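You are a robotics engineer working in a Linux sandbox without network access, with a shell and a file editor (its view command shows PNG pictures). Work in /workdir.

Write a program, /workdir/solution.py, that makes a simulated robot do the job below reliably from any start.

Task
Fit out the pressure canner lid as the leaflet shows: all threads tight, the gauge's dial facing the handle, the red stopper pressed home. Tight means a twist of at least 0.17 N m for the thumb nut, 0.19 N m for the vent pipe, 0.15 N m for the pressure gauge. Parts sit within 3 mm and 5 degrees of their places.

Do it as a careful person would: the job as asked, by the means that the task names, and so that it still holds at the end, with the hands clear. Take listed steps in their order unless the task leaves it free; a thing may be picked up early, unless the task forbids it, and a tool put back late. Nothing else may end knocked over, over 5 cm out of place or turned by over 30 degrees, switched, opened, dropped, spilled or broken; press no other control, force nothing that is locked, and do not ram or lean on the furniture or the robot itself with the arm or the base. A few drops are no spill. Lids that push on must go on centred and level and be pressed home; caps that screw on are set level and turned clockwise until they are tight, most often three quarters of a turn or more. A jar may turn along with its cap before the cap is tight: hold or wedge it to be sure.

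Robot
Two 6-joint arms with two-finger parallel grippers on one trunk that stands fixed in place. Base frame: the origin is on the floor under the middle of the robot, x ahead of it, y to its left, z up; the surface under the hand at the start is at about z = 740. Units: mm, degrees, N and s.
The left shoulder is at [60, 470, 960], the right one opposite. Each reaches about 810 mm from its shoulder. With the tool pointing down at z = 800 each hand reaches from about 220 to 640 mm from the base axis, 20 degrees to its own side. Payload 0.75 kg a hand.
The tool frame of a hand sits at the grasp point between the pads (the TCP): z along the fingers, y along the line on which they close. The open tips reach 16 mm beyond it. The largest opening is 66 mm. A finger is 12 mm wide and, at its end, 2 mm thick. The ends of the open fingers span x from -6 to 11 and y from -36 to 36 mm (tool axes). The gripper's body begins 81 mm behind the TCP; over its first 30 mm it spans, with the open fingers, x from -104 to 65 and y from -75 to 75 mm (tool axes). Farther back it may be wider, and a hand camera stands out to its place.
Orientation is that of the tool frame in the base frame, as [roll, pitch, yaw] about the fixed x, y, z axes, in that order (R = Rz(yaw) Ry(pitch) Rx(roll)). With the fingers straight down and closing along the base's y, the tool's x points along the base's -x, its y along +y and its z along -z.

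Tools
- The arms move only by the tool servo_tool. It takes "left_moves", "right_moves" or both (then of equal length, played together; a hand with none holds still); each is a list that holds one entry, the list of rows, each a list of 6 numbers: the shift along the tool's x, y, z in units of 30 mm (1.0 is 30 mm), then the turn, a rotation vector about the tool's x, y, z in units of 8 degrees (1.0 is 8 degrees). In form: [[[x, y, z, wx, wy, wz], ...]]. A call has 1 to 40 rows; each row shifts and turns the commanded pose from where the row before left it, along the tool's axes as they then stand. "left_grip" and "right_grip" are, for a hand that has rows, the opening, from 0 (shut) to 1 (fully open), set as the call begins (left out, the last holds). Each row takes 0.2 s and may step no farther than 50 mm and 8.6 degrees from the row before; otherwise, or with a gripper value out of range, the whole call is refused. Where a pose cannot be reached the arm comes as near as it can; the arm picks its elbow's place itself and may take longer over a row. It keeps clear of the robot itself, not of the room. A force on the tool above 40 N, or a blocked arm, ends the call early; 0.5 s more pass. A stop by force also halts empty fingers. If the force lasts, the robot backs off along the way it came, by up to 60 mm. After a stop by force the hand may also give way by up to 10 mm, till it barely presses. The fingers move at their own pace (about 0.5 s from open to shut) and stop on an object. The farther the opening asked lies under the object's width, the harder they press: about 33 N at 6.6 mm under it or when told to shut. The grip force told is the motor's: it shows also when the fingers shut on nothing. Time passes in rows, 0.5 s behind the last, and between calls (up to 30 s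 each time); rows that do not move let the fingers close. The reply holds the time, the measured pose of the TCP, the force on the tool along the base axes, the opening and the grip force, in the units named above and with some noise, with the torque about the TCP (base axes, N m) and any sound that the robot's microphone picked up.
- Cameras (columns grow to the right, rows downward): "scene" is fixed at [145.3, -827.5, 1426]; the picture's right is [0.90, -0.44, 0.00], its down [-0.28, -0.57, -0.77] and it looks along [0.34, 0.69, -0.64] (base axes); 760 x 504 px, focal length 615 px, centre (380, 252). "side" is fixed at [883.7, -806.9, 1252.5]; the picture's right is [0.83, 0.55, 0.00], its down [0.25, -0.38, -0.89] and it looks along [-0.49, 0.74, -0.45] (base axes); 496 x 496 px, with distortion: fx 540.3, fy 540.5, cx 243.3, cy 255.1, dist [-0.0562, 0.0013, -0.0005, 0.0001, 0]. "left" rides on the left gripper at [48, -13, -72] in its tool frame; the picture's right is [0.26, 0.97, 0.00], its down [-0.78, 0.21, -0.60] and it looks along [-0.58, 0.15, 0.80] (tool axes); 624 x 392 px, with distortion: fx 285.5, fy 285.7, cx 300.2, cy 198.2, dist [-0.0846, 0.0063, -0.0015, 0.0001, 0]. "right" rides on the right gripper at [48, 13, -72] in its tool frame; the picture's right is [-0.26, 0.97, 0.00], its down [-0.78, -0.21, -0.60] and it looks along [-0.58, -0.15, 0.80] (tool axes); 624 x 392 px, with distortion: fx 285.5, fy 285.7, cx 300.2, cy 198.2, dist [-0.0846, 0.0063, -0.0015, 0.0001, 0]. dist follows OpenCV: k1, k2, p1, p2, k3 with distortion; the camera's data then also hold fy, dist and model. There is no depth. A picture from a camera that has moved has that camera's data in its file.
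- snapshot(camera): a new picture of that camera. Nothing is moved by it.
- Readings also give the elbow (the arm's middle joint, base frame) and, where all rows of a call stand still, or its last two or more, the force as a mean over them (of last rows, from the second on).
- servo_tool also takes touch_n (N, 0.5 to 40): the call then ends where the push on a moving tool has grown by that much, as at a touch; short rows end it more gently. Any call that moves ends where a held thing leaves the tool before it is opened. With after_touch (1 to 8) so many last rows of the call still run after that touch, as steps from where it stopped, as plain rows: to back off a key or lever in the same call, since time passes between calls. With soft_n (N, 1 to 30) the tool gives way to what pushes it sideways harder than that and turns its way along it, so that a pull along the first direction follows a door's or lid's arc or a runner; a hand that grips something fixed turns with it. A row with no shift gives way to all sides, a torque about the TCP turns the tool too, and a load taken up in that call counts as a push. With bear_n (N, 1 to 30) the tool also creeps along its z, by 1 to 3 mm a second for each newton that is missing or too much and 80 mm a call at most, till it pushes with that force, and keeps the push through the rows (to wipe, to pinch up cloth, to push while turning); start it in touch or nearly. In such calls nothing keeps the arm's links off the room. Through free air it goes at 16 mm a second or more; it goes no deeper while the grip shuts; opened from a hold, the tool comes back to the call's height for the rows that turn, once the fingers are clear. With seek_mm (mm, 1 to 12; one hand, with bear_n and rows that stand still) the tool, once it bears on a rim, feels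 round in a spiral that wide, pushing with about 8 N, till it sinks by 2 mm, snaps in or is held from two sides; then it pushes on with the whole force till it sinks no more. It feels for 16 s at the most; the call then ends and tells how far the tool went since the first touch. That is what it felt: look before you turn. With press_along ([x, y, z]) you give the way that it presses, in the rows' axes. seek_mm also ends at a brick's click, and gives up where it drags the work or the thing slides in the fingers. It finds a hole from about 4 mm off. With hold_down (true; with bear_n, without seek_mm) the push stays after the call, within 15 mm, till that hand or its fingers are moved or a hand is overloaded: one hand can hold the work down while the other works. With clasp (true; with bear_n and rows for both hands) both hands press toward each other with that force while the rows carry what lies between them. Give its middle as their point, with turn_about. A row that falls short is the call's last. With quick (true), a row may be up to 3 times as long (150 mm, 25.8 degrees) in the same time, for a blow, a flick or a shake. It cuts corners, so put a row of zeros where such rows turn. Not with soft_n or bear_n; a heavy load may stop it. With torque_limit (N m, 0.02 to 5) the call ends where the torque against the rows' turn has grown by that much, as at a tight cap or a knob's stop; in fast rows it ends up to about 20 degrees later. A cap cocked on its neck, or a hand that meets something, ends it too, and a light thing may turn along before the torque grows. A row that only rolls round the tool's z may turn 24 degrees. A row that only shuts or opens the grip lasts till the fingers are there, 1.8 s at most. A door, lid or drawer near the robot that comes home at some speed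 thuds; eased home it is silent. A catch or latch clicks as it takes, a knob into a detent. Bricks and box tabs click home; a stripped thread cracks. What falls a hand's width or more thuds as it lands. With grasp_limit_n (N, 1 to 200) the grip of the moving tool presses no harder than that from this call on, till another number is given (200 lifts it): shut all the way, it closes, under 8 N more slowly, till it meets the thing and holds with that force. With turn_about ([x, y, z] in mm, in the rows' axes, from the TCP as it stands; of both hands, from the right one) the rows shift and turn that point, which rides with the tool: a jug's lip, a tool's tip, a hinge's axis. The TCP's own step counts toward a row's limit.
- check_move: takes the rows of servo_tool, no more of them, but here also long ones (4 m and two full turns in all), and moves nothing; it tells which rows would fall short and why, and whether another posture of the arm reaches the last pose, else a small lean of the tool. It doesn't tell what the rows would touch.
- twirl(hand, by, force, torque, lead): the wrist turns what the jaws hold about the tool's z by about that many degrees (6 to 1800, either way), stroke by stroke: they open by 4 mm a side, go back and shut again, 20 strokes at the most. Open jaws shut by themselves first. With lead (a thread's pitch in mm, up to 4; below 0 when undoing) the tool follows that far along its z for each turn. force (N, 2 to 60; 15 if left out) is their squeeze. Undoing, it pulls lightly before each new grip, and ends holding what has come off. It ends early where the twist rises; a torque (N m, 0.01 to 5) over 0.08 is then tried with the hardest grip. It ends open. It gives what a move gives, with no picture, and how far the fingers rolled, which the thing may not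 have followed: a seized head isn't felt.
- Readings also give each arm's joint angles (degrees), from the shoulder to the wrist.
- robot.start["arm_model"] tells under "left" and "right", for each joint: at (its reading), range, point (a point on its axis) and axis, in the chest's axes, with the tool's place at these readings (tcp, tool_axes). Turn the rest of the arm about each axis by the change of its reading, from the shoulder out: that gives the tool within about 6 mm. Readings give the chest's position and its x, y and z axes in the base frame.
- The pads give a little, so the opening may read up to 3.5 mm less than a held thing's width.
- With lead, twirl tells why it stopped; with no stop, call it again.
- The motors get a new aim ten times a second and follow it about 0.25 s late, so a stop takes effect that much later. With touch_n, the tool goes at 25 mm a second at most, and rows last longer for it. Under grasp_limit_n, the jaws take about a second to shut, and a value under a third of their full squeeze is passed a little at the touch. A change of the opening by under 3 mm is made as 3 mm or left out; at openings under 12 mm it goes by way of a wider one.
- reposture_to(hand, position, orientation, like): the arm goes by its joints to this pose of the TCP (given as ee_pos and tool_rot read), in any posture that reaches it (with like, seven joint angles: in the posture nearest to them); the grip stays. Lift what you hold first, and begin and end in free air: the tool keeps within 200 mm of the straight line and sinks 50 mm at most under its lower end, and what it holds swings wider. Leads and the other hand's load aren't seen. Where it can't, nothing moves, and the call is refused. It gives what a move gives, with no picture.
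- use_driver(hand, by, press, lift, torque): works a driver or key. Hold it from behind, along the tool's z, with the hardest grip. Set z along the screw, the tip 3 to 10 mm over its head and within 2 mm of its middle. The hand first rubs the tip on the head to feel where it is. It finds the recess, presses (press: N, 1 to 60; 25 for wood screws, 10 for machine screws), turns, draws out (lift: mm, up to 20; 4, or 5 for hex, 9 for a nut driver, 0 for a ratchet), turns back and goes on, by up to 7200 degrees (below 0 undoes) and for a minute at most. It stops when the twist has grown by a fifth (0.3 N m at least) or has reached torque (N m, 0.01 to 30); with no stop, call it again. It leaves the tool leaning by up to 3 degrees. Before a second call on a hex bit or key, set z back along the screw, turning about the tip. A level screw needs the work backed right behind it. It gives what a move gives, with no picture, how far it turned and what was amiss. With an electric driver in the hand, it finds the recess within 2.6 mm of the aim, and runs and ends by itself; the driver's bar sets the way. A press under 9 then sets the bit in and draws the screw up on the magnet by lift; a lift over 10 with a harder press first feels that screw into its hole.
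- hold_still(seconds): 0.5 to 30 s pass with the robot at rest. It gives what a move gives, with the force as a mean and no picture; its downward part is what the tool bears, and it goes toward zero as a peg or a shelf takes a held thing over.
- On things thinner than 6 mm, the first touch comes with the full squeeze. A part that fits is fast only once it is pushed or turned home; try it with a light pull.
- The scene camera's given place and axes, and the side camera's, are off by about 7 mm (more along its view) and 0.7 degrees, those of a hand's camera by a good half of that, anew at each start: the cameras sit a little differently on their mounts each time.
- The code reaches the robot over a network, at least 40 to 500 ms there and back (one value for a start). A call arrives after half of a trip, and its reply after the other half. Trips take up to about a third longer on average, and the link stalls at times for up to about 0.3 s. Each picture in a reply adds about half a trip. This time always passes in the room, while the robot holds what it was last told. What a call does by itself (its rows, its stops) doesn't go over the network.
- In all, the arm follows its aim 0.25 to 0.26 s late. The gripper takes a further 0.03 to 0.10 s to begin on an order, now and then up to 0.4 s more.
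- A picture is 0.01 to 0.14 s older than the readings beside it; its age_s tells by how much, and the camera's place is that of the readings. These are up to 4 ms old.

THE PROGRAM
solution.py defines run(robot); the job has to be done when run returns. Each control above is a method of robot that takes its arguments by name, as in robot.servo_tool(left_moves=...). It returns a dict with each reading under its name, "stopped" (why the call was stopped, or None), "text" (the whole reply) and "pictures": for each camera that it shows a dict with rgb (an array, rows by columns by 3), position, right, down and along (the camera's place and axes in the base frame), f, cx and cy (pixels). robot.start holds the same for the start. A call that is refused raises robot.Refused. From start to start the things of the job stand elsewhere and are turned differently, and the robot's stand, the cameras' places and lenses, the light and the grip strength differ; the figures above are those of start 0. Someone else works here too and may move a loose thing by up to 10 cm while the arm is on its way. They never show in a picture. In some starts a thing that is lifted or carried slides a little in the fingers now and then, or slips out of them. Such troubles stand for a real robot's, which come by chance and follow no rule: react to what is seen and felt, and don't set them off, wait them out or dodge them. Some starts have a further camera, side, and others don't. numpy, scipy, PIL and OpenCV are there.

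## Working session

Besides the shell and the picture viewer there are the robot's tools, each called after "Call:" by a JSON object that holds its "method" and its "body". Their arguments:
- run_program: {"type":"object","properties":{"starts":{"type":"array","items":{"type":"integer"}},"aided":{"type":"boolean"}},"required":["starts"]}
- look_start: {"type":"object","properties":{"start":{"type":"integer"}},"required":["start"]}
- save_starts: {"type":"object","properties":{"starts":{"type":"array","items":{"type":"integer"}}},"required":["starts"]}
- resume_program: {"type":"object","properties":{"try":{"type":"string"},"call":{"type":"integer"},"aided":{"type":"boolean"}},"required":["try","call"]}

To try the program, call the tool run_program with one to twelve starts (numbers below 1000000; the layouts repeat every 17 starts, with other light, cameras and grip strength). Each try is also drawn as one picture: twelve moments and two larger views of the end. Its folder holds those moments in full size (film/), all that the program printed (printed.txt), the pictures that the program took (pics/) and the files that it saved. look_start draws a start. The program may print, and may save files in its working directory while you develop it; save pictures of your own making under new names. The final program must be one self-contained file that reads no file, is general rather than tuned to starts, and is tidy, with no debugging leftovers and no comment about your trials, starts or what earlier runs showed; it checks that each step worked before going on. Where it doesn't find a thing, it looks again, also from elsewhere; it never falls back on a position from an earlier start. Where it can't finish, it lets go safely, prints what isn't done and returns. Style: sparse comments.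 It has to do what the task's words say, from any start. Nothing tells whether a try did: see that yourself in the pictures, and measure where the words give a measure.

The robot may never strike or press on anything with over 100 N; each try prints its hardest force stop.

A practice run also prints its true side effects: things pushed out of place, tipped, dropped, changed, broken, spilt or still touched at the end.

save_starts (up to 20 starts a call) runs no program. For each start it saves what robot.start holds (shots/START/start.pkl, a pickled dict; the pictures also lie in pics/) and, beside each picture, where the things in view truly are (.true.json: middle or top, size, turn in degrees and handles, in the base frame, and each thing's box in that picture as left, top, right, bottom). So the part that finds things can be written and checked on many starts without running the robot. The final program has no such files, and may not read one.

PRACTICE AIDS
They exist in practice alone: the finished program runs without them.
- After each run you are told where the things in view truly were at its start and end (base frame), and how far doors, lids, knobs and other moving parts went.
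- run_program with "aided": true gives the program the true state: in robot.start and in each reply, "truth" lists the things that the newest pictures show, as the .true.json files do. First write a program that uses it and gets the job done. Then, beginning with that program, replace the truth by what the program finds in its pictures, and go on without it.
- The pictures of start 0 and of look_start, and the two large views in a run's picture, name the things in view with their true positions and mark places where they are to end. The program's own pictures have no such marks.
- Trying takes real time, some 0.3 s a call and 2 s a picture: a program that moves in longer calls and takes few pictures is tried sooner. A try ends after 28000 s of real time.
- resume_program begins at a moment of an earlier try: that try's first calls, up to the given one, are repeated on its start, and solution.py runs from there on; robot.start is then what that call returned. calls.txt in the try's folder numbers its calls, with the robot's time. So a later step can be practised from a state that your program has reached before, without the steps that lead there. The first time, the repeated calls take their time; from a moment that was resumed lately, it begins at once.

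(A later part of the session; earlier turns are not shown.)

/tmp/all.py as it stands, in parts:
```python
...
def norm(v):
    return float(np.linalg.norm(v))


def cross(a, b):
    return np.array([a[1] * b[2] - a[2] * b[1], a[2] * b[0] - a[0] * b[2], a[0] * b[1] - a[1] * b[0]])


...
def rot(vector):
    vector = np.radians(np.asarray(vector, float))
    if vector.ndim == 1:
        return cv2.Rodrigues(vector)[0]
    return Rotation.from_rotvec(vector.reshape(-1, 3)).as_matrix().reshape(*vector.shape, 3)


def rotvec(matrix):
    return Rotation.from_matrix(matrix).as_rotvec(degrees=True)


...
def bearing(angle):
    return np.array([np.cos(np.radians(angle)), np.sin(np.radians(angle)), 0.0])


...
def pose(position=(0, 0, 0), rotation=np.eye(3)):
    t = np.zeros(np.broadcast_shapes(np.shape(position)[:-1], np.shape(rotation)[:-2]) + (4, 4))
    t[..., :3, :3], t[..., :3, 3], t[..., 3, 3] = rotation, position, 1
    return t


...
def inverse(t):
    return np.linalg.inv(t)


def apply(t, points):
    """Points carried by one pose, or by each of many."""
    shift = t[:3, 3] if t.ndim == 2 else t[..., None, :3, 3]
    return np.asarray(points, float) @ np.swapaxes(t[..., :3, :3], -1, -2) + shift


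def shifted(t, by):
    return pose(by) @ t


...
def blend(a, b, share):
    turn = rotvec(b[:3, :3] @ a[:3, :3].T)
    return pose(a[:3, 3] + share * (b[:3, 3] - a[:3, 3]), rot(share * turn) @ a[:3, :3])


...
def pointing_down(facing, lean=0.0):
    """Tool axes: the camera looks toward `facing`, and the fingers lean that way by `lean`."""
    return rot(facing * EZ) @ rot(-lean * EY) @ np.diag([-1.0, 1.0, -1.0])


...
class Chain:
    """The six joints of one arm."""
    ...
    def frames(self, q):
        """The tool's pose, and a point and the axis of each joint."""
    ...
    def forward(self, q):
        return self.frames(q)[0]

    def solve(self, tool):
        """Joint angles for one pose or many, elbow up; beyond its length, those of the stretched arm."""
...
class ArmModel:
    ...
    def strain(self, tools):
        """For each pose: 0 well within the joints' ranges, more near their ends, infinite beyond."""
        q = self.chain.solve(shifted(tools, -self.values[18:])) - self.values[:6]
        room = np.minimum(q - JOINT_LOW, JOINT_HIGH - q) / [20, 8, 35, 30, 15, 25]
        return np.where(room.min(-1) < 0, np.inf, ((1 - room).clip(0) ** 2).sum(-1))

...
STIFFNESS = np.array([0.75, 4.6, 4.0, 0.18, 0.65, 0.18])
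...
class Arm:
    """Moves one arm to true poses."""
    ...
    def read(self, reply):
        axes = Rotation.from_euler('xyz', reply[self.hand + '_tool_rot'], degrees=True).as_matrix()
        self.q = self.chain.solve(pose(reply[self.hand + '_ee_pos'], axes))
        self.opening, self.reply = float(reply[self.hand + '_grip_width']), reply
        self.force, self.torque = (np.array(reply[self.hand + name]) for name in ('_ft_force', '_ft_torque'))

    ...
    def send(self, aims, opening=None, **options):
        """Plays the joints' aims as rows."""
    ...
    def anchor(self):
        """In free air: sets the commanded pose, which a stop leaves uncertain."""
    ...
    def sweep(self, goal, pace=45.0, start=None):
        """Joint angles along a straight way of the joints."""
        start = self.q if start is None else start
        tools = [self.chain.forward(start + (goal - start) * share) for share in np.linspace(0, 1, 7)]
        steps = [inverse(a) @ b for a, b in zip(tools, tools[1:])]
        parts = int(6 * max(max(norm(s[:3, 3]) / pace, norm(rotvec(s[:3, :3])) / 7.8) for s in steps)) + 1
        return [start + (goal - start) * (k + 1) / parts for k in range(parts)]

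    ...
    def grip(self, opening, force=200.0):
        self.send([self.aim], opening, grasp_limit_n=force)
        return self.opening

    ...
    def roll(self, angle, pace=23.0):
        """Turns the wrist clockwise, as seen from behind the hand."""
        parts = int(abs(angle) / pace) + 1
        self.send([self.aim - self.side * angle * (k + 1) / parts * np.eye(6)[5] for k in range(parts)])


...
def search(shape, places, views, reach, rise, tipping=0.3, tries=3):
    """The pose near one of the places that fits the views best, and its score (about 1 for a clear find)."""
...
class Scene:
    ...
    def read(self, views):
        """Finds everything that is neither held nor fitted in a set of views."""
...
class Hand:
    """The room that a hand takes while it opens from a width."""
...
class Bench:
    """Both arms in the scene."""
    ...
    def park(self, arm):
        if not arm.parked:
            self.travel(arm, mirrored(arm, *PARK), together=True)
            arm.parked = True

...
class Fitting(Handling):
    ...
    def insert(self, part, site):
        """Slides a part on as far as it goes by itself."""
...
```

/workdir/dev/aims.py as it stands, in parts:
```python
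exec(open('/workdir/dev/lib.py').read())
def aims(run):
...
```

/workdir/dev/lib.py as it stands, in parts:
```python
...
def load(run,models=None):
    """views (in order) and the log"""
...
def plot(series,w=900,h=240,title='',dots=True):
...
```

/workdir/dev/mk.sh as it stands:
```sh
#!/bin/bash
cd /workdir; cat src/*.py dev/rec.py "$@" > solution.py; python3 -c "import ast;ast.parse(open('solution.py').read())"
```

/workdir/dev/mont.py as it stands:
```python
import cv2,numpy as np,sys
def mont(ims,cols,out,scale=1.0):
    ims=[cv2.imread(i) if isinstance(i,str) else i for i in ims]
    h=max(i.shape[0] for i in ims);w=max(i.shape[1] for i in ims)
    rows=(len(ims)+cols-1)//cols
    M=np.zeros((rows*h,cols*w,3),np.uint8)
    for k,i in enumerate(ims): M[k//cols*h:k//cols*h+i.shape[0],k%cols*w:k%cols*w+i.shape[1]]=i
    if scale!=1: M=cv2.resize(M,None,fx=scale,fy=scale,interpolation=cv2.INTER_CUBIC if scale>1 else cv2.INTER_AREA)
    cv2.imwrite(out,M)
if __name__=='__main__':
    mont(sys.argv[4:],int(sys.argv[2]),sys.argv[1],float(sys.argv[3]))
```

View /workdir/start0/pics/000_side.png

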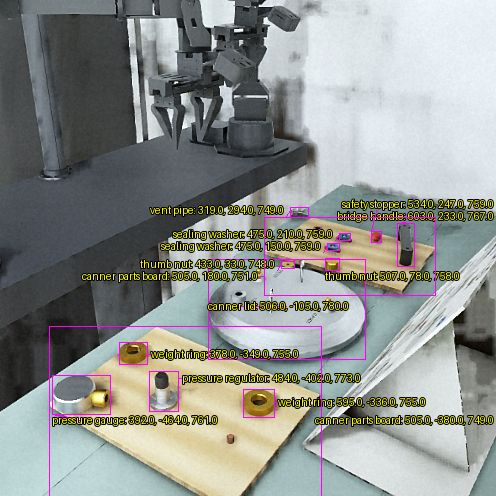

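```bash
cd /workdir; python3 dev/aims.py 018_13 1 300 | awk '$2=="l"' | awk 'NR%4==0' | cut -c1-150 | head -70
```

```text
8 l  4 417.5 459.8 975.7 | q    4    6  100   -5   81  -85 | dq  -9.9   1.2  -3.6   9.9  -7.3 | lag  -0.11  -0.04  -1.21   0.13  -0.00  -0.10 | F   -9
16 l 10 257.5  -1.4 969.8 | q   70   46   37   -8  110  -32 | dq   9.9   7.7  -9.9  -9.9   9.9 | lag  -0.11  -0.28  -1.00  -0.30   0.18   0.32 | F   -
24 l 11 250.2  99.4 978.7 | q   59   13   89    7   79   37 | dq   9.9   9.1  -9.9  -9.9   5.7 | lag   0.06  -0.41  -0.95  -0.22   0.32  -0.00 | F   -
56 l 15 566.4 352.7 820.1 | q    6   48   64   20   77 -121 | dq  -7.8   9.9  -9.9   9.9   9.9 | lag  -0.18  -0.75  -0.41   0.22   0.05  -0.24 | F  -1
62 l  3 554.4 329.8 784.9 | q   15   48   69    3   68   -9 | dq  -0.0   0.6   0.9  -0.1  -2.1 | lag   0.21  -0.43   0.01  -0.38  -0.07   0.14 | F    
67 l 19 393.9  62.4 886.5 | q   51   37   68   -2   72  141 | dq   9.9  -5.8   0.1  -4.0   0.7 | lag  -0.10  -1.74  -1.18  -0.19   0.43   0.27 | F    
72 l  2 396.9  63.9 860.5 | q   51   39   69   -2   69  142 | dq  -0.0   0.0  -0.1   0.2  -0.0 | lag   0.07  -1.20  -0.34   0.13   0.06   0.00 | F    
76 l  2 395.4  63.8 848.1 | q   51   40   70   -2   68  142 | dq  -0.1   0.5  -0.2   0.0   0.0 | lag  -0.27  -0.54  -0.76  -0.25  -0.43   0.08 | F   -
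80 l  4 396.2  64.7 825.6 | q   51   42   72   -2   64  142 | dq  -0.0   0.3   0.4  -0.0  -0.9 | lag   0.06   0.33  -0.23  -0.30  -0.60  -0.01 | F   -
84 l 18 246.9 441.5 1028.2 | q    6  -32  126    3   87    4 | dq  -9.9  -9.9   9.9   4.7   9.9 | lag  -0.84  -0.66  -0.25   0.23   0.36  -1.04 | F   
94 l  5 374.4 255.0 796.4 | q   33   23  113    3   43 -118 | dq   9.6  -8.1   9.9  -9.9  -9.9 | lag   0.15  -1.63  -0.08  -0.35   0.15   0.48 | F    
99 l  1 375.4 255.4 767.3 | q   34   27  113    2   39 -117 | dq   0.0  -0.0  -0.0  -0.1   0.1 | lag  -0.17  -0.93  -0.37   0.21   0.30  -0.60 | F   -
105 l  4 398.4 120.1 845.6 | q   44   34   82    5   65  103 | dq  -0.2   1.5   0.8   0.0  -2.1 | lag  -0.32  -0.57   0.13   0.06  -0.13  -0.09 | F   
109 l  2 398.6 120.7 836.5 | q   44   35   82    5   63  103 | dq  -0.1  -0.0   0.3   0.2  -0.3 | lag   0.01  -0.15  -0.05   0.12  -0.16   0.04 | F   
113 l  2 398.0 118.7 833.7 | q   44   35   82    5   63  -17 | dq   0.0  -0.0  -0.0   0.0   0.1 | lag  -0.19  -0.45  -0.10   0.05   0.41  -0.50 | F   
117 l  2 396.2 118.6 833.5 | q   44   35   82    5   63  -77 | dq  -0.0  -0.0  -0.0   0.0   0.2 | lag  -0.30  -0.47  -0.13  -0.06   0.11  -0.56 | F   
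121 l  2 395.3 120.0 832.9 | q   44   35   83    5   63 -136 | dq  -0.0   0.0   0.0  -0.0   0.1 | lag  -0.28  -0.44  -0.29   0.01  -0.08  -0.71 | F   
125 l 40 396.5 119.9 840.9 | q   45   34   82    3   64  152 | dq   0.7  -0.9  -0.3  -2.1   0.6 | lag   0.06  -1.79  -0.68  -0.05   0.15   0.03 | F   
130 l  5 396.1 119.5 834.5 | q   45   35   83    3   63   62 | dq   0.0  -0.0   0.1  -0.1   0.0 | lag  -0.33  -0.33  -0.55  -0.05  -0.02  -0.75 | F   
134 l  5 397.3 120.3 834.1 | q   45   35   83    3   63 -119 | dq   0.0  -0.0   0.1  -0.0  -0.2 | lag  -0.18  -0.34  -0.62  -0.00   0.17  -0.41 | F   
138 l 40 395.3 121.0 842.3 | q   45   34   83    3   64  151 | dq   0.3  -0.7  -0.5  -0.5   1.6 | lag   0.04  -1.47  -1.05   0.12   0.11   0.34 | F   
143 l  2 397.0 119.9 834.1 | q   45   35   83    3   62  150 | dq  -0.0   0.0   0.0   0.0  -0.0 | lag   0.17   0.05  -1.04   0.05   0.52   0.01 | F   
147 l  5 396.4 120.2 833.6 | q   45   35   83    3   63   16 | dq  -0.0  -0.0   0.0   0.0   0.0 | lag   0.18  -0.11  -0.86  -0.02   0.13  -0.41 | F   
151 l  2 396.7 120.4 833.4 | q   45   35   83    3   63  -44 | dq  -0.0   0.0  -0.0  -0.0   0.0 | lag   0.19  -0.20  -0.74   0.07   0.00  -0.10 | F   
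155 l  2 397.0 120.2 833.2 | q   45   35   83    3   63 -104 | dq   0.0  -0.0   0.1  -0.0  -0.1 | lag   0.18  -0.20  -0.77   0.10   0.16  -0.35 | F   
159 l  1 397.1 120.0 833.3 | q   45   35   83    3   63 -150 | dq   0.0  -0.0   0.0  -0.1  -0.1 | lag   0.19  -0.21  -0.73   0.07   0.16  -0.47 | F   
164 l  2 396.2 120.8 833.1 | q   45   35   83    3   63  151 | dq   0.0   1.0  -0.1  -0.0  -0.4 | lag   0.12  -0.04  -0.96   0.13  -0.42  -0.11 | F   
168 l  2 396.8 120.6 832.3 | q   45   35   83    3   62  120 | dq  -0.0   0.0   0.0   0.0  -0.0 | lag  -0.11   0.03  -0.68   0.09   0.02  -0.31 | F   
172 l  2 397.0 120.5 832.2 | q   45   35   83    3   62   61 | dq  -0.0  -0.0   0.1   0.0  -0.1 | lag  -0.08   0.05  -0.75   0.02   0.17  -0.50 | F   
176 l  2 396.9 120.2 832.0 | q   45   35   83    3   62    1 | dq  -0.0   0.0  -0.0   0.1   0.0 | lag  -0.09   0.02  -0.73  -0.05   0.20  -0.75 | F   
180 l  2 396.5 119.8 831.6 | q   45   35   83    3   62  -59 | dq  -0.0   0.1  -0.1   0.0   0.2 | lag  -0.17  -0.06  -0.67  -0.01   0.16  -0.52 | F   
184 l  2 396.3 120.0 831.5 | q   45   35   83    3   62 -119 | dq  -0.0  -0.0   0.1   0.0  -0.1 | lag  -0.18   0.01  -0.83   0.02   0.30  -0.59 | F   
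188 l  1 396.2 120.2 831.4 | q   45   35   83    3   62 -149 | dq   0.0  -0.0   0.0   0.0  -0.0 | lag  -0.14  -0.88  -0.48   0.05  -0.01  -0.01 | F   
193 l  2 396.8 122.2 832.7 | q   45   35   83    3   62  150 | dq   0.0   0.4   0.0  -0.0   0.2 | lag   0.21   0.45  -1.73   0.35   0.32   0.39 | F   
197 l  2 396.7 122.0 831.2 | q   45   35   83    3   62  136 | dq  -0.0   0.0  -0.0  -0.1  -0.1 | lag   0.20   0.41  -1.86   0.31   0.10  -0.36 | F   
201 l  2 398.5 121.1 831.2 | q   45   35   83    3   62   76 | dq  -0.0  -0.0   0.0   0.0  -0.2 | lag   0.25   0.23  -1.54   0.38   0.21  -0.28 | F   
205 l  2 398.4 119.4 830.9 | q   45   35   83    3   62   16 | dq  -0.0  -0.0   0.1   0.1  -0.2 | lag   0.20   0.21  -1.57   0.10   0.60  -0.30 | F   
209 l  2 397.0 118.5 830.8 | q   45   35   83    3   62  -45 | dq   0.0  -0.0   0.1   0.0  -0.0 | lag   0.05   0.15  -1.49  -0.00   0.40   0.04 | F   
213 l  2 395.5 119.0 830.3 | q   45   35   83    3   63 -104 | dq   0.0   0.0   0.0  -0.0   0.1 | lag  -0.03   0.07  -1.45  -0.01  -0.01  -0.08 | F   
217 l  1 395.2 120.0 830.3 | q   45   35   83    3   63 -150 | dq   0.0   0.0  -0.0  -0.0   0.0 | lag   0.02   0.10  -1.51   0.02  -0.21  -0.21 | F   
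222 l  3 394.2 125.2 826.6 | q   45   35   84    3   62  150 | dq  -0.1   0.9   1.3   0.0  -1.0 | lag   0.25   0.38  -1.34   0.37   0.21   0.53 | F   
226 l  2 396.7 121.4 830.8 | q   45   35   83    3   62  136 | dq  -0.0  -0.0   0.0  -0.0  -0.1 | lag   0.20  -1.05  -1.88   0.23   0.44  -0.28 | F   
230 l  2 396.1 121.0 830.7 | q   45   35   83    3   62   76 | dq  -0.0  -0.0   0.0   0.1  -0.0 | lag   0.14  -1.04  -1.93   0.15   0.48  -0.33 | F   
234 l  2 394.7 119.9 830.6 | q   45   35   83    3   62   17 | dq   0.1  -0.0   0.0  -0.0  -0.0 | lag  -0.10  -0.99  -2.04   0.22   0.59  -0.61 | F   
238 l  2 392.9 119.0 830.6 | q   45   35   83    3   62  -43 | dq   0.0  -0.0   0.0  -0.1  -0.0 | lag  -0.29  -1.03  -1.97   0.14   0.32  -0.72 | F   
242 l  2 394.0 120.3 830.3 | q   45   35   83    3   62 -104 | dq  -0.1   0.0  -0.0   0.1   0.0 | lag  -0.07  -1.05  -2.00   0.09   0.33  -0.11 | F   
246 l  1 394.7 121.2 830.3 | q   45   35   83    3   62 -150 | dq   0.0   0.0  -0.0  -0.0   0.1 | lag   0.05  -1.09  -1.94   0.13   0.20  -0.03 | F   
251 l  2 395.0 125.1 827.0 | q   45   35   84    3   62  149 | dq   0.0   0.7   1.3  -0.1  -1.6 | lag   0.31   0.50  -1.35   0.17   0.46   0.25 | F   
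255 l  1 396.2 121.3 829.7 | q   45   35   83    3   62  149 | dq   0.0   0.0  -0.0   0.1   0.1 | lag   0.18  -0.44  -1.78   0.04   0.42   0.25 | F   
259 l  2 396.4 121.3 829.5 | q   45   35   83    3   62   90 | dq   0.0  -0.0   0.1  -0.1  -0.1 | lag   0.16  -0.39  -1.91   0.12   0.65  -0.21 | F   
263 l  2 396.2 120.9 829.4 | q   45   35   83    3   62   30 | dq   0.0  -0.0   0.1   0.1  -0.1 | lag   0.15  -0.37  -1.97  -0.00   0.79  -0.29 | F   
267 l  2 396.0 120.7 829.2 | q   45   35   83    3   62  -31 | dq   0.0  -0.0   0.0   0.0  -0.1 | lag   0.15  -0.42  -1.92  -0.09   0.74  -0.10 | F   
271 l  2 395.7 120.8 829.1 | q   45   35   83    3   62  -91 | dq   0.0   0.0  -0.1  -0.1   0.1 | lag   0.10  -0.47  -1.85   0.01   0.57  -0.02 | F   
275 l  2 395.7 121.1 828.9 | q   45   35   83    3   62 -150 | dq  -0.0  -0.0   0.1   0.0  -0.1 | lag   0.14  -0.46  -1.93  -0.02   0.62  -0.05 | F   
280 l  2 396.5 121.3 829.2 | q   45   35   83    3   62  150 | dq   0.0   1.0   0.1  -0.1  -0.9 | lag   0.16   0.38  -1.09  -0.13   0.13   0.25 | F   
284 l  2 396.4 121.3 828.8 | q   45   35   84    3   61  106 | dq  -0.0  -0.0   0.0   0.0  -0.0 | lag   0.12   0.53  -1.46  -0.05   0.64  -0.22 | F   
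288 l  2 396.4 121.1 828.7 | q   45   35   84    3   61   45 | dq  -0.0  -0.0   0.1   0.1  -0.1 | lag   0.09   0.56  -1.54  -0.02   0.80   0.00 | F   
292 l  1 396.6 122.7 828.1 | q   45   35   84    3   61   17 | dq  -0.2  -0.0   0.1   0.0   0.1 | lag   0.04  -0.35  -1.15   0.02   0.22   0.37 | F   
298 l  9 281.2 229.4 809.9 | q   54   21  115  -12   58  142 | dq  -0.8  -9.9   9.9   1.6  -9.9 | lag  -0.06   0.77  -1.46   0.32   0.75  -0.02 | F   
```

```bash
cd /workdir; python3 dev/aims.py 018_13 185 197 | cut -c1-170; python3 dev/aims.py 018_13 216 227 | cut -c1-170; python3 - <<'E'
import pickle
L=pickle.load(open('/workdir/runs/018_start13/log.pkl','rb'))
for n in range(187,195):
    name,k,d=L['log'][n]; print(n+1,name,{a:(b if 'moves' not in a else len(b[0])) for a,b in k.items()}, d.get('clock'))
print(L['log'][190][2]['text'])
E
```

```text
185 l  2 396.3 120.1 831.4 | q   45   35   83    3   62 -134 | dq  -0.0   0.0  -0.1   0.0   0.1 | lag  -0.17  -0.03  -0.77   0.01   0.21  -0.78 | F    1   -2    3 
186 l  2 396.3 120.2 831.4 | q   45   35   83    3   62 -149 | dq   0.0  -0.0   0.0  -0.1   0.0 | lag  -0.19  -0.03  -0.77   0.08   0.20  -0.93 | F    0   -1    2 
187 l  1 396.3 120.2 831.4 | q   45   35   83    3   62 -149 | dq   0.0   0.0  -0.0  -0.0   0.0 | lag  -0.19  -0.04  -0.75   0.09   0.16  -0.63 | F   -1    0    2 
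188 l  1 396.2 120.2 831.4 | q   45   35   83    3   62 -149 | dq   0.0  -0.0   0.0   0.0  -0.0 | lag  -0.14  -0.88  -0.48   0.05  -0.01  -0.01 | F    4   -4   -3 
189 l  1 395.5 121.3 829.7 | q   45   35   83    3   62 -149 | dq  -0.1  -0.0   0.4   0.1  -0.3 | lag  -0.08  -0.87  -0.87  -0.02   0.28   0.09 | F    8   -8   -2 
190 l 40 395.7 123.1 838.1 | q   45   34   83    3   63  151 | dq  -0.1  -0.9  -0.2  -0.1   1.2 | lag   0.02  -1.05  -1.74   0.14   0.32   0.37 | F    3   -2   -6 
192 l  2 398.2 121.0 836.4 | q   45   34   83    3   62  150 | dq  -0.0   0.2  -0.1   0.0  -1.0 | lag   0.24   0.71  -1.59   0.10   0.15   0.08 | F   -1    0    4 
193 l  2 396.8 122.2 832.7 | q   45   35   83    3   62  150 | dq   0.0   0.4   0.0  -0.0   0.2 | lag   0.21   0.45  -1.73   0.35   0.32   0.39 | F   -5    6    1 
194 l  2 396.7 122.1 832.7 | q   45   35   83    3   62  150 | dq   0.0  -0.0   0.0   0.0  -0.0 | lag   0.20   0.54  -1.84   0.35   0.06  -0.02 | F   -3    3    2 
195 l  2 396.4 122.1 831.2 | q   45   35   83    3   62  150 | dq   0.0   0.2  -0.0   0.0  -0.0 | lag   0.19   0.44  -1.92   0.31   0.10   0.02 | F   -8    8    1 
196 l  1 396.2 121.9 831.2 | q   45   35   83    3   62  150 | dq  -0.0   0.0  -0.1   0.1   0.1 | lag   0.19   0.41  -1.87   0.21   0.03   0.06 | F   -9    9    0 
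197 l  2 396.7 122.0 831.2 | q   45   35   83    3   62  136 | dq  -0.0   0.0  -0.0  -0.1  -0.1 | lag   0.20   0.41  -1.86   0.31   0.10  -0.36 | F   -7    8    0 
216 l  2 395.2 120.0 830.3 | q   45   35   83    3   63 -149 | dq  -0.0   0.0   0.0  -0.0  -0.1 | lag   0.02   0.12  -1.53   0.02  -0.17  -0.27 | F   -4    5    5 
217 l  1 395.2 120.0 830.3 | q   45   35   83    3   63 -150 | dq   0.0   0.0  -0.0  -0.0   0.0 | lag   0.02   0.10  -1.51   0.02  -0.21  -0.21 | F   -8    7    2 
218 l  1 395.2 120.1 830.3 | q   45   35   83    3   63 -150 | dq  -0.0  -0.0   0.0  -0.0  -0.0 | lag  -0.12  -0.60  -0.93   0.05   0.07   0.11 | F    7  -10    2 
219 l  1 395.6 121.7 829.6 | q   45   35   83    3   62 -150 | dq  -0.2  -0.1   0.3   0.0  -0.2 | lag   0.05  -0.52  -1.24   0.05   0.29   0.19 | F    7   -7   -1 
220 l 40 398.1 120.1 840.3 | q   45   34   83    3   63  150 | dq   0.1  -1.0  -0.4  -0.4   0.5 | lag   0.14  -0.97  -1.80   0.07   0.62   0.72 | F    6   -6   -5 
222 l  3 394.2 125.2 826.6 | q   45   35   84    3   62  150 | dq  -0.1   0.9   1.3   0.0  -1.0 | lag   0.25   0.38  -1.34   0.37   0.21   0.53 | F   -2    2    3 
223 l  2 396.2 122.4 828.7 | q   45   35   83    3   62  151 | dq   0.0   0.2  -0.8   0.1   0.3 | lag   0.21   0.21  -1.76   0.31   0.32   0.22 | F   -3    4    2 
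224 l  2 396.5 121.5 830.2 | q   45   35   83    3   62  151 | dq   0.0  -0.2   0.0   0.1  -0.1 | lag   0.18  -1.17  -1.80   0.24   0.32   0.09 | F    3   -2   -6 
225 l  1 396.4 121.3 830.9 | q   45   35   83    3   62  151 | dq   0.0  -0.1   0.0   0.1  -0.0 | lag   0.18  -1.06  -1.85   0.19   0.36   0.01 | F    8   -7   -1 
226 l  2 396.7 121.4 830.8 | q   45   35   83    3   62  136 | dq  -0.0  -0.0   0.0  -0.0  -0.1 | lag   0.20  -1.05  -1.88   0.23   0.44  -0.28 | F    7   -6   -0 
227 l  2 397.1 121.7 830.7 | q   45   35   83    3   62  121 | dq  -0.0  -0.1   0.1  -0.0  -0.2 | lag   0.24  -1.00  -2.00   0.26   0.63  -0.34 | F    6   -6   -3 
188 servo_tool {'left_moves': 1} 351.9
189 servo_tool {'left_moves': 1, 'grasp_limit_n': 200.0, 'left_grip': 0.6424242424242425} 352.9
190 servo_tool {'left_moves': 40, 'left_grip': 0.6424242424242425} 361.6
191 snapshot {'camera': 'left'} None
192 servo_tool {'left_moves': 2, 'left_grip': 0.5515151515151515} 363.0
193 servo_tool {'left_moves': 2} 364.0
194 servo_tool {'left_moves': 2} 365.1
195 servo_tool {'left_moves': 2} 366.1
taken
```

```bash
cd /workdir; cat > dev/t28.py <<'E'
exec(open('/workdir/dev/aims.py').read().split("if __name__")[0])
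ims=[]
for run in sys.argv[1:]:
    O=[o for o in aims(run) if o['h']=='left']; C=Chain('left')
    n=np.array([o['n'] for o in O]); lag=np.array([o['aim']-o['q'] for o in O]); tau=[]
    for o in O:
        T,P,A=C.frames(o['q']); tau.append(((np.cross(T[:3,3]-P,o['F'])/1000+np.array(o['d']['left_ft_torque']))*A).sum(1))
    tau=np.array(tau)
    for j in (0,1,2,4):
        d1=np.diff(lag[:,j]); d2=np.diff(tau[:,j]); ok=np.abs(d1)<1.5; k=(d1[ok]*d2[ok]).sum()/(d1[ok]**2).sum()
        print(run,j,'k',k,'corr',np.corrcoef(d1[ok],d2[ok])[0,1])
        ims.append(plot([(n,lag[:,j].clip(-3,3)),(n,-tau[:,j]/STIFFNESS[j]),(n,(lag[:,j]+tau[:,j]/STIFFNESS[j]).clip(-3,3))],1300,260,'joint %d'%j,False))
mont(ims,1,'/workdir/v/a.png')
E
python3 dev/t28.py 018_13
```

```text
018_13 0 k -0.2785453784985629 corr -0.09367787120511226
018_13 1 k -1.400998344902892 corr -0.2943533445407783
018_13 2 k -3.0349998190104284 corr -0.35197416182066765
018_13 4 k -0.9172874874329966 corr -0.12480987750694347
```

View /workdir/v/a.png

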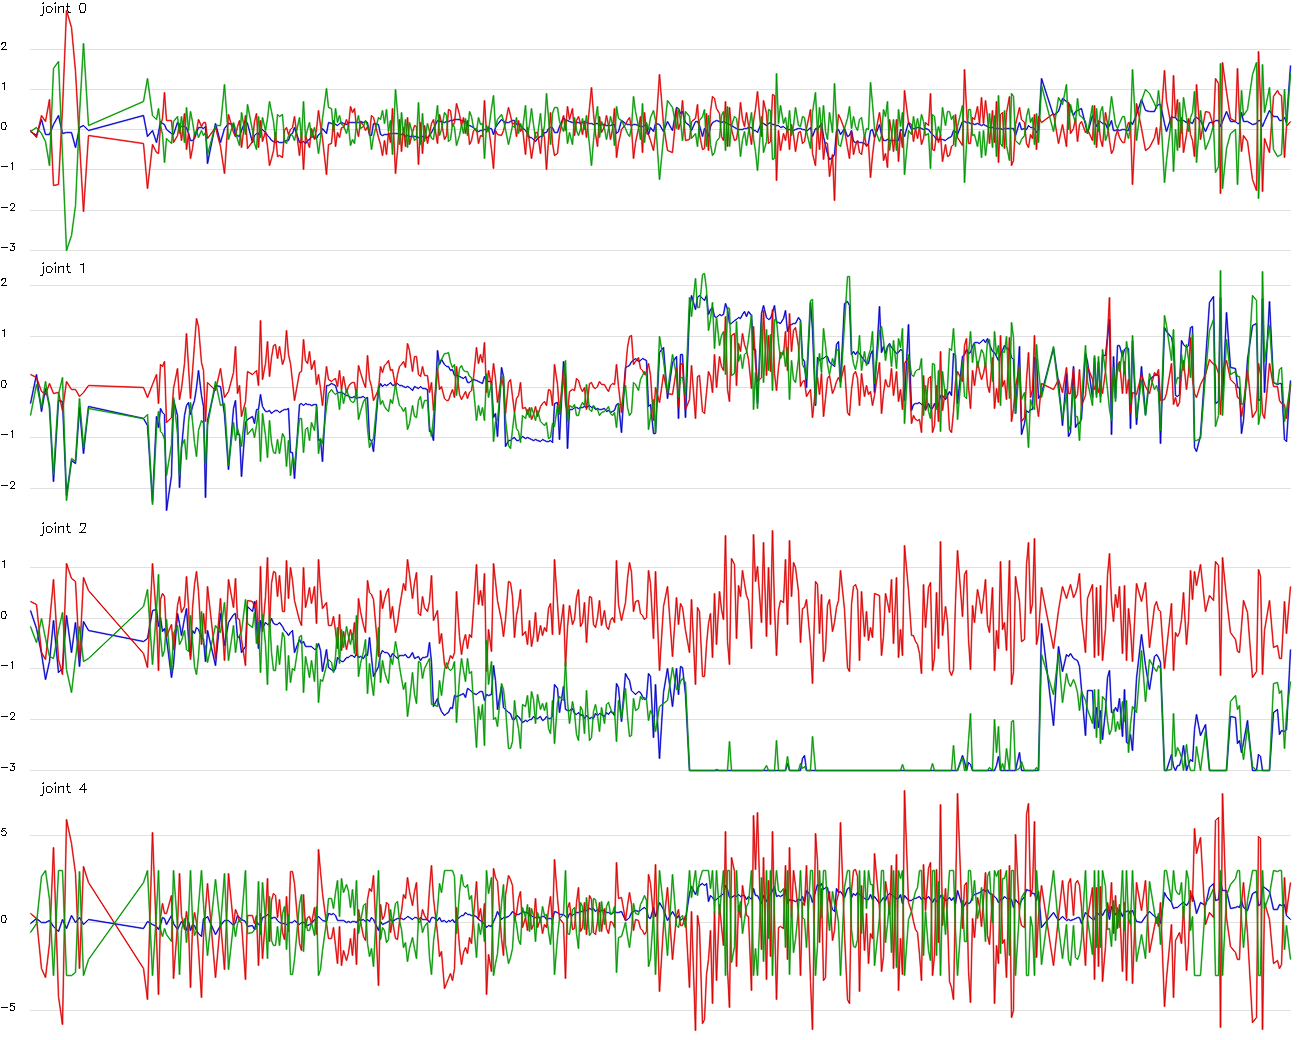

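```bash
cd /workdir; python3 - <<'E'
import pickle,numpy as np
np.set_printoptions(precision=4,suppress=True,linewidth=200)
L=pickle.load(open('/workdir/runs/018_start13/log.pkl','rb'))
for n in (190,):
    name,k,d=L['log'][n-1]; R=np.array(k['left_moves'][0])*[30,30,30,8,8,8]; print(R[:4]); print(R[18:21]); print(R[-2:]); print(d['text'])
for n in (197,198): print(np.array(L['log'][n-1][1]['left_moves'][0])*[30,30,30,8,8,8])
E
```

```text
[[-0.9849 -0.9559  1.7095  0.0091 -0.1006 -7.9905]
 [-0.     -0.      0.     -0.      0.     -7.6943]
 [-0.6559 -0.6841 -0.0009  0.2087 -0.1748 -7.6943]
 [-0.0722 -0.0991  0.0004  0.0298 -0.0188 -7.6943]]
[[-0.0502 -0.0035 -0.1922  0.0009  0.0007 -7.6927]
 [-0.0492 -0.0102 -0.1922  0.0008  0.0008 -7.6927]
 [-0.0473 -0.0167 -0.1923  0.0007  0.0009 -7.6927]]
[[ 0.0449 -0.0177 -0.1931 -0.0011 -0.0003 -7.6927]
 [ 0.      0.      0.      0.     -0.     -0.    ]]
clock: 361.6
left_ee_pos: [395.7, 123.1, 838.1]
left_tool_rot: [177.6, -0.8, -73.1]
left_ft_force: [2.6, -2.2, -5.7]
left_ft_torque: [-0.2, -0.09, 0.03]
left_grip_width: 42.1
left_finger_force: 0.1
left_joint angles: [44.9, 34.1, 0.0, 83.2, 2.8, 63.1, 150.4]
left_elbow: [213.9, 315.9, 1175.3]
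right_ee_pos: [248.2, -454.1, 1026.0]
right_tool_rot: [-178.2, -0.2, -176.6]
right_ft_force: [0.3, 0.8, 0.0]
right_ft_torque: [0.02, 0.02, -0.02]
right_grip_width: 66.1
right_finger_force: 0.1
right_joint angles: [6.7, -32.2, 0.0, 126.0, -1.8, 86.5, 3.3]
right_elbow: [-48.8, -483.0, 1246.1]
left joints allow a turn about the tool's z of: [320.0, -20.0]
chest position: [-0.0, -0.2, 959.8]
chest axes: [[1.0, 0.0, 0.0], [0.0, 1.0, 0.0], [0.0, 0.0, 1.0]]
[[ 0.   0.   0.   0.   0.   7.5]
 [ 0.  -0.   0.  -0.  -0.   7.5]]
[[-0.   0.   0.   0.   0.   7.5]
 [ 0.   0.   0.  -0.   0.   7.5]]
```

```bash
cd /workdir; cat > dev/e15.py <<'E'
def experiment(r):
    a=Arm(r,'left'); a.anchor(); C=a.chain
    def rep(aim):
        g=C.forward(aim); a.read(r.reposture_to(hand='left',position=g[:3,3].tolist(),like=np.insert(aim,2,0).tolist(),orientation=Rotation.from_matrix(g[:3,:3]).as_euler('xyz',degrees=True).tolist())); a.aim=aim.copy()
    q0=C.solve(pose([396,120,930],pointing_down(-40))); q0[5]=140
    d=np.array([2,2,2,2,2,2.])
    def mid(tag):
        o=[]
        for s in (1,-1):
            a.send([q0+s*d,q0+s*d,q0+s*d/2,q0,q0]); o.append(q0-a.q)
        print(tag,np.mean(o,0),(o[0]-o[1])/2)
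    t=r.start['clock']
    rep(q0); mid('base'); mid('base')
    for k in range(60): a.send([a.aim])
    mid('zero rows'); rep(q0); mid('base')
    for k in range(2):
        for j in range(18): a.roll(15,10)
        for j in range(18): a.roll(-15,10)
    mid('rolls'); rep(q0); mid('base')
    for k in range(4):
        for j in range(18): a.roll(15,10)
        a.send(a.sweep(q0+[0,-1,0,0,1,0],start=a.aim)); a.send([q0])
    mid('roll+sweep'); rep(q0); mid('base')
    for k in range(10): a.grip(0); a.grip(40)
    mid('grips'); rep(q0); mid('base')
    rng=np.random.default_rng(1); out=[]; cur=C.forward(q0)
    row=lambda s:np.r_[s[:3,3]/30,rotvec(s[:3,:3])/8].tolist()
    while len(out)<700:
        T=pose([rng.uniform(200,340),rng.uniform(-100,520),rng.uniform(745,880)],rot(rng.uniform(0,60)*bearing(rng.uniform(0,360)))@pointing_down(rng.uniform(0,360)))
        U=shifted(T,np.array([130,0,60.]))
        if not np.isfinite(a.model.strain(np.array([blend(U,T,s) for s in (0,.5,1)]))).all(): continue
        qs=[q0+(C.solve(U)-q0)*s for s in np.linspace(0,1,7)]; Ts=[C.forward(q) for q in qs]+[T]
        try: t=r.r.check_move(left_moves=[[row(inverse(x)@y) for x,y in zip(Ts,Ts[1:])]])['text']
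        except r.Refused as e: t='REFUSED '+str(e)
        out.append((U,T,t))
    pickle.dump(out,open('checks.pkl','wb'))
E
dev/mk.sh dev/e15.py
```

```text
(no output)
```

Call:
{"method": "run_program", "body": {"starts": [13]}}

```text
start 13: the program ran to its end; ended at 86 s after 88 calls; force stops 0; side effects: none; picture: runs/019_start13/film.png
truly, at the start (base frame, mm): canner lid middle [397.0, 59.0, 780.0], turned -89.0 degrees; bridge handle middle [551.0, 330.0, 763.0], turned -23.0 degrees; sealing washer middle [358.0, 373.0, 759.0], turned -93.0 degrees; sealing washer middle [355.0, 313.0, 759.0], turned -93.0 degrees; pressure regulator middle [386.0, -328.0, 773.0], turned 63.0 degrees; weight ring middle [359.0, -237.0, 755.0], turned -177.0 degrees; weight ring middle [279.0, -258.0, 755.0], turned 7.0 degrees; thumb nut middle [289.0, 249.0, 758.0], turned -139.0 degrees; thumb nut middle [376.0, 254.0, 758.0], turned -77.0 degrees; vent pipe middle [354.0, 444.0, 759.0], turned 24.0 degrees; pressure gauge middle [453.0, -258.0, 761.0], turned -130.0 degrees; safety stopper middle [473.0, 434.0, 759.0], turned 127.0 degrees; canner parts board middle [381.0, -224.0, 749.0], turned -85.0 degrees; canner parts board middle [386.0, 342.0, 751.0], turned -93.0 degrees; canner lid leaflet middle [681.0, 36.0, 873.0], turned -86.0 degrees
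truly, at the end (base frame, mm): canner lid middle [397.0, 59.0, 780.0], turned -89.0 degrees; bridge handle middle [551.0, 330.0, 763.0], turned -23.0 degrees; sealing washer middle [358.0, 373.0, 759.0], turned -93.0 degrees; sealing washer middle [355.0, 313.0, 759.0], turned -93.0 degrees; pressure regulator middle [386.0, -328.0, 773.0], turned 63.0 degrees; weight ring middle [359.0, -237.0, 755.0], turned -177.0 degrees; weight ring middle [279.0, -258.0, 755.0], turned 7.0 degrees; thumb nut middle [289.0, 249.0, 758.0], turned -139.0 degrees; thumb nut middle [376.0, 254.0, 758.0], turned -77.0 degrees; vent pipe middle [354.0, 444.0, 759.0], turned 24.0 degrees; pressure gauge middle [453.0, -258.0, 761.0], turned -130.0 degrees; safety stopper middle [473.0, 434.0, 759.0], turned 127.0 degrees; canner parts board middle [386.0, 342.0, 751.0], turned -93.0 degrees; canner lid leaflet middle [681.0, 36.0, 873.0], turned -86.0 degrees; canner parts board middle [381.0, -224.0, 749.0], turned -85.0 degrees
base [-0.16 -1.06 -0.48  0.15  0.11 -0.23] [-0.03 -0.93 -0.21 -0.2  -0.19 -0.25]
base [-0.13 -1.01 -0.72  0.01 -0.15 -0.12] [ 0.08 -0.74 -0.22 -0.12  0.01  0.09]
zero rows [-0.04 -0.8  -0.61  0.01 -0.   -0.07] [ 0.01 -0.59 -0.42 -0.03 -0.05 -0.24]
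base [ 0.   -1.07 -0.38 -0.03 -0.01  0.03] [-0.08 -0.84 -0.33 -0.02 -0.14 -0.3 ]
back (most recent call last):
  File "solution.py", line 2044, in run
    try: experiment(r)
         ~~~~~~~~~~^^^
  File "solution.py", line 2063, in experiment
    for j in range(18): a.roll(15,10)
                        ~~~~~~^^^^^^^
  File "solution.py", line 542, in roll
    self.send([self.aim - self.side * angle * (k + 1) / parts * np.eye(6)[5] for k in range(parts)])
    ~~~~~~~~~^^^^^^^^^^^^^^^^^^^^^^^^^^^^^^^^^^^^^^^^^^^^^^^^^^^^^^^^^^^^^^^^^^^^^^^^^^^^^^^^^^^^^^^
  File "solution.py", line 458, in send
    raise Stopped(self.reply['stopped'])
<run_path>.Stopped: stopped in row 2 (left hand): the arm was blocked (hand on the other arm); the commanded pose is now the measured one

calls 88 clock 86 real 60 cpu 1
```

```bash
cd /workdir; python3 - <<'E'
s=open('dev/e15.py').read()
s=s.replace("a=Arm(r,'left'); a.anchor(); C=a.chain","b=Bench(r); a=b.arms[0]; a.anchor(); b.arms[1].anchor(); b.park(b.arms[1]); C=a.chain")
s=s.replace("    for k in range(60): a.send([a.aim])\n    mid('zero rows'); rep(q0); mid('base')\n","")
open('dev/e15.py','w').write(s)
E
dev/mk.sh dev/e15.py
```

```text
(no output)
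```

Call:
{"method": "run_program", "body": {"starts": [13]}}

```text
start 13: the program ran to its end; ended at 329 s after 895 calls; force stops 0; side effects: none; picture: runs/020_start13/film.png
truly, at the start (base frame, mm): canner lid middle [397.0, 59.0, 780.0], turned -89.0 degrees; bridge handle middle [551.0, 330.0, 763.0], turned -23.0 degrees; sealing washer middle [358.0, 373.0, 759.0], turned -93.0 degrees; sealing washer middle [355.0, 313.0, 759.0], turned -93.0 degrees; pressure regulator middle [386.0, -328.0, 773.0], turned 63.0 degrees; weight ring middle [359.0, -237.0, 755.0], turned -177.0 degrees; weight ring middle [279.0, -258.0, 755.0], turned 7.0 degrees; thumb nut middle [289.0, 249.0, 758.0], turned -139.0 degrees; thumb nut middle [376.0, 254.0, 758.0], turned -77.0 degrees; vent pipe middle [354.0, 444.0, 759.0], turned 24.0 degrees; pressure gauge middle [453.0, -258.0, 761.0], turned -130.0 degrees; safety stopper middle [473.0, 434.0, 759.0], turned 127.0 degrees; canner parts board middle [381.0, -224.0, 749.0], turned -85.0 degrees; canner parts board middle [386.0, 342.0, 751.0], turned -93.0 degrees; canner lid leaflet middle [681.0, 36.0, 873.0], turned -86.0 degrees
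truly, at the end (base frame, mm): canner lid middle [397.0, 59.0, 780.0], turned -89.0 degrees; bridge handle middle [551.0, 330.0, 763.0], turned -23.0 degrees; sealing washer middle [358.0, 373.0, 759.0], turned -93.0 degrees; sealing washer middle [355.0, 313.0, 759.0], turned -93.0 degrees; pressure regulator middle [386.0, -328.0, 773.0], turned 63.0 degrees; weight ring middle [359.0, -237.0, 755.0], turned -177.0 degrees; weight ring middle [279.0, -258.0, 755.0], turned 7.0 degrees; thumb nut middle [289.0, 249.0, 758.0], turned -139.0 degrees; thumb nut middle [376.0, 254.0, 758.0], turned -77.0 degrees; vent pipe middle [354.0, 444.0, 759.0], turned 24.0 degrees; pressure gauge middle [453.0, -258.0, 761.0], turned -130.0 degrees; safety stopper middle [473.0, 434.0, 759.0], turned 127.0 degrees; canner parts board middle [386.0, 342.0, 751.0], turned -93.0 degrees; canner lid leaflet middle [681.0, 36.0, 873.0], turned -86.0 degrees; canner parts board middle [381.0, -224.0, 749.0], turned -85.0 degrees; blue t-shirt middle [585.0, -516.0, 768.0], its own corners (two of the hem, then the upper outer ends) [[522.0, -498.0, 742.0], [551.0, -585.0, 742.0], [581.0, -612.0, 741.0], [541.0, -433.0, 741.0]], the middle of its top edge [685.0, -537.0, 742.0], 20% lying open
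base [ 0.05 -1.06 -0.44  0.   -0.06  0.07] [-0.08 -0.88 -0.12 -0.04 -0.21 -0.29]
base [-0.19 -0.99 -0.43  0.02 -0.25 -0.18] [-0.04 -0.73 -0.52 -0.24 -0.11 -0.2 ]
rolls [-0.11 -0.85 -0.84  0.08  0.19 -0.06] [-0.04 -0.92 -0.06 -0.27 -0.28 -0.24]
base [-0.02 -0.95 -0.61 -0.08 -0.06  0.01] [ 0.03 -0.93 -0.21 -0.29 -0.39 -0.12]
roll+sweep [-0.04 -0.91 -1.91  0.12  1.14  0.49] [-0.15 -1.02 -0.15 -0.23 -0.27 -0.06]
base [-0.04 -1.24 -0.34  0.05 -0.13 -0.19] [-0.02 -0.86 -0.26 -0.13 -0.22 -0.25]
grips [-0.14 -1.23 -0.36  0.04  0.13 -0.28] [-0.08 -0.82 -0.37 -0.17 -0.18 -0.31]
base [ 0.06 -1.2  -0.36  0.04  0.03  0.02] [-0.05 -0.92 -0.12 -0.16 -0.26 -0.28]
calls 195 clock 242 real 245 cpu 4
```

```bash
cd /workdir; cat > dev/t29.py <<'E'
exec(open('/workdir/dev/lib.py').read())
import re,collections
D=pickle.load(open('/workdir/runs/020_start13/checks.pkl','rb'))
c=collections.Counter(re.sub(r'[-\d.]+','#',t)[:150] for U,T,t in D)
for k,v in c.most_common(12): print(v,k)
print([t for U,T,t in D if 'body' in t][:3])
E
python3 dev/t29.py
```

```text
606 every row is in reach
92 left hand would fall short: row # (row #: the arm would meet the robot's body; short by # mm and # degrees; no clear posture reaches the last pose fro
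1 left hand would fall short: row # (row #: joint # at its end (# is at the shoulder); short by # mm and # degrees; another posture of the arm reaches t
1 left hand would fall short: row # (row #: the arm would meet the robot's body; short by # mm and # degrees; another posture of the arm reaches the las
["left hand would fall short: row 7 (row 7: the arm would meet the robot's body; short by 14.0 mm and 0.0 degrees; no clear posture reaches the last pose from here)", "left hand would fall short: row 7 (row 7: the arm would meet the robot's body; short by 7.0 mm and 0.0 degrees; no clear posture reaches the last pose from here; it does with the tool turned by [11.0, 9.0, 5.0] degrees about the base axes)", "left hand would fall short: row 7 (row 7: the arm would meet the robot's body; short by 28.0 mm and 0.0 degrees; no clear posture reaches the last pose from here; it does with the tool turned by [24.0, 15.0, -11.0] degrees about the base axes)"]
```

```bash
cd /workdir; cat > dev/t29.py <<'E'
exec(open('/workdir/dev/lib.py').read())
import re,collections
from scipy.optimize import minimize
D=pickle.load(open('/workdir/runs/020_start13/checks.pkl','rb'))
T=np.array([d[1] for d in D]); bad=np.array(['body' in d[2] for d in D])
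B=[]
for U,t,x in D:
    m=re.search(r"row 7: the arm would meet the robot's body; short by ([\d.]+)",x)
    if m: B.append(blend(t,U,float(m[1])/norm((U-t)[:3,3])))
B=np.array(B); print(len(B),bad.sum())
def dist(P,xf,zt): 
    dx,dz=P[...,0]-xf,P[...,2]-zt
    return np.where((dx<0)&(dz<0),np.maximum(dx,dz),np.hypot(dx.clip(0),dz.clip(0)))
for name,pts in (('hand',Hand(54).points),('axis',np.array([[0,0,z] for z in range(-200,1,10)])),('axis2',np.array([[0,0,z] for z in range(-200,-60,10)]))):
    f=lambda p:np.std(dist(apply(B,pts),*p).min(1))
    r=min((minimize(f,x0,method='Nelder-Mead') for x0 in ([150,830],[100,800],[180,860])),key=lambda r:r.fun); d=dist(apply(B,pts),*r.x).min(1); a=dist(apply(T,pts),*r.x).min(1)
    print(name,r.x,r.fun,np.percentile(d,[0,10,50,90,100]),'ok min',np.sort(a[~bad])[:5],'bad max',np.sort(a[bad])[-5:])
E
python3 dev/t29.py
```

```text
93 93
hand [207.86 837.55] 11.817391149431034 [-66.4  -47.83 -26.78 -17.3  -14.65] ok min [-56.58 -54.32 -53.38 -48.31 -46.88] bad max [-24.62 -21.95 -21.7  -20.95 -20.5 ]
axis [273.77 917.87] 18.641916923755026 [-67.69 -60.89 -44.61 -12.07  18.68] ok min [-71.55 -70.95 -70.88 -69.72 -67.86] bad max [-23.93 -23.14 -18.18 -17.54  -5.83]
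axis2 [-1.95e+09 -1.85e+09] 18.189506774509034 [2.69e+09 2.69e+09 2.69e+09 2.69e+09 2.69e+09] ok min [2.69e+09 2.69e+09 2.69e+09 2.69e+09 2.69e+09] bad max [2.69e+09 2.69e+09 2.69e+09 2.69e+09 2.69e+09]
```

```bash
cd /workdir; cat >> dev/t29.py <<'E'
from scipy.optimize import least_squares
rng=np.random.default_rng(0)
def room(Ts,p):
    S=p[2:].reshape(-1,4); return (dist(apply(Ts,S[:,:3]),p[0],p[1])-S[:,3]).min(1)
for n in (2,3,4,5):
    best=None
    for k in range(25):
        p0=np.r_[170,830,np.c_[rng.uniform(-90,60,n),rng.uniform(-60,60,n),rng.uniform(-160,-60,n),np.full(n,30)].ravel()]
        r=least_squares(lambda p:np.r_[room(B,p),room(T[~bad],p).clip(max=0),0.02*(p[5::4]-30)],p0,max_nfev=60)
        if best is None or r.cost<best.cost: best=r
    print(n,np.sqrt(2*best.cost/len(B)),best.x[:2],best.x[2:].reshape(-1,4).round().tolist(),np.abs(room(B,best.x)).max(),room(T[~bad],best.x).min())
E
python3 dev/t29.py | tail -4
```

```text
2 9.510518110193656 [151.65 810.08] [[-103.0, -4.0, -110.0, 48.0], [-6.0, 0.0, -88.0, 100.0]] 29.27314145376043 -17.145112313357103
3 8.391592780649214 [160.56 819.82] [[-100.0, -3.0, -112.0, 39.0], [-0.0, 0.0, -29.0, 60.0], [-8.0, 1.0, -98.0, 88.0]] 28.390327099466404 -12.474922449419466
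4 6.417436978641319 [168.44 832.36] [[-0.0, -19.0, -92.0, 63.0], [-3.0, 51.0, -96.0, 41.0], [-0.0, 5.0, -24.0, 48.0], [-91.0, 1.0, -118.0, 34.0]] 26.613299160306333 -10.360457809206054
5 4.805832550968941 [176.87 836.81] [[-96.0, -2.0, -115.0, 21.0], [0.0, -22.0, -87.0, 51.0], [-1.0, 3.0, -153.0, 39.0], [0.0, 4.0, -26.0, 40.0], [-3.0, 52.0, -89.0, 30.0]] 14.069437850688736 -9.099151228724857
```

```bash
cd /workdir; python3 - <<'E'
exec(open('/workdir/dev/t29.py').read().split("for name,pts")[0])
from scipy.optimize import least_squares
def pts(p):
    S=p[3:].reshape(-1,3); return np.vstack([S,S*[1,-1,1]])
def room(Ts,p): return dist(apply(Ts,pts(p)),p[0],p[1]).min(1)-p[2]
S0=np.array([[-104,15,-115],[-10,75,-90],[60,20,-75],[0,36,10],[0,50,-40],[0,30,-160],[-40,40,-90],[-100,15,-90]],float)
p0=np.r_[180,833,10,S0.ravel()]
r=least_squares(lambda p:np.r_[room(B,p),room(T[~bad],p).clip(max=0),0.15*(p-p0)])
print(r.x[:3],r.x[3:].reshape(-1,3).round(),np.percentile(room(B,r.x),[0,5,50,95,100]),np.sort(room(T[~bad],r.x))[:6])
for w in (54,24):
  P=Hand(w).points
  for xf,zt in ((170,833),(180,833),(185,840),(175,845)):
    d=dist(apply(B,P),xf,zt).min(1); a=dist(apply(T,P),xf,zt).min(1); print(w,xf,zt,np.percentile(d,[0,5,50,95,100]),(a[~bad]<d.max()).sum())
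E
```

```text
93 93Traceback (most recent call last):
  File "<stdin>", line 8, in <module>
    return func(*args, **kwargs)
TypeError: least_squares() missing 1 required positional argument: 'x0'
```

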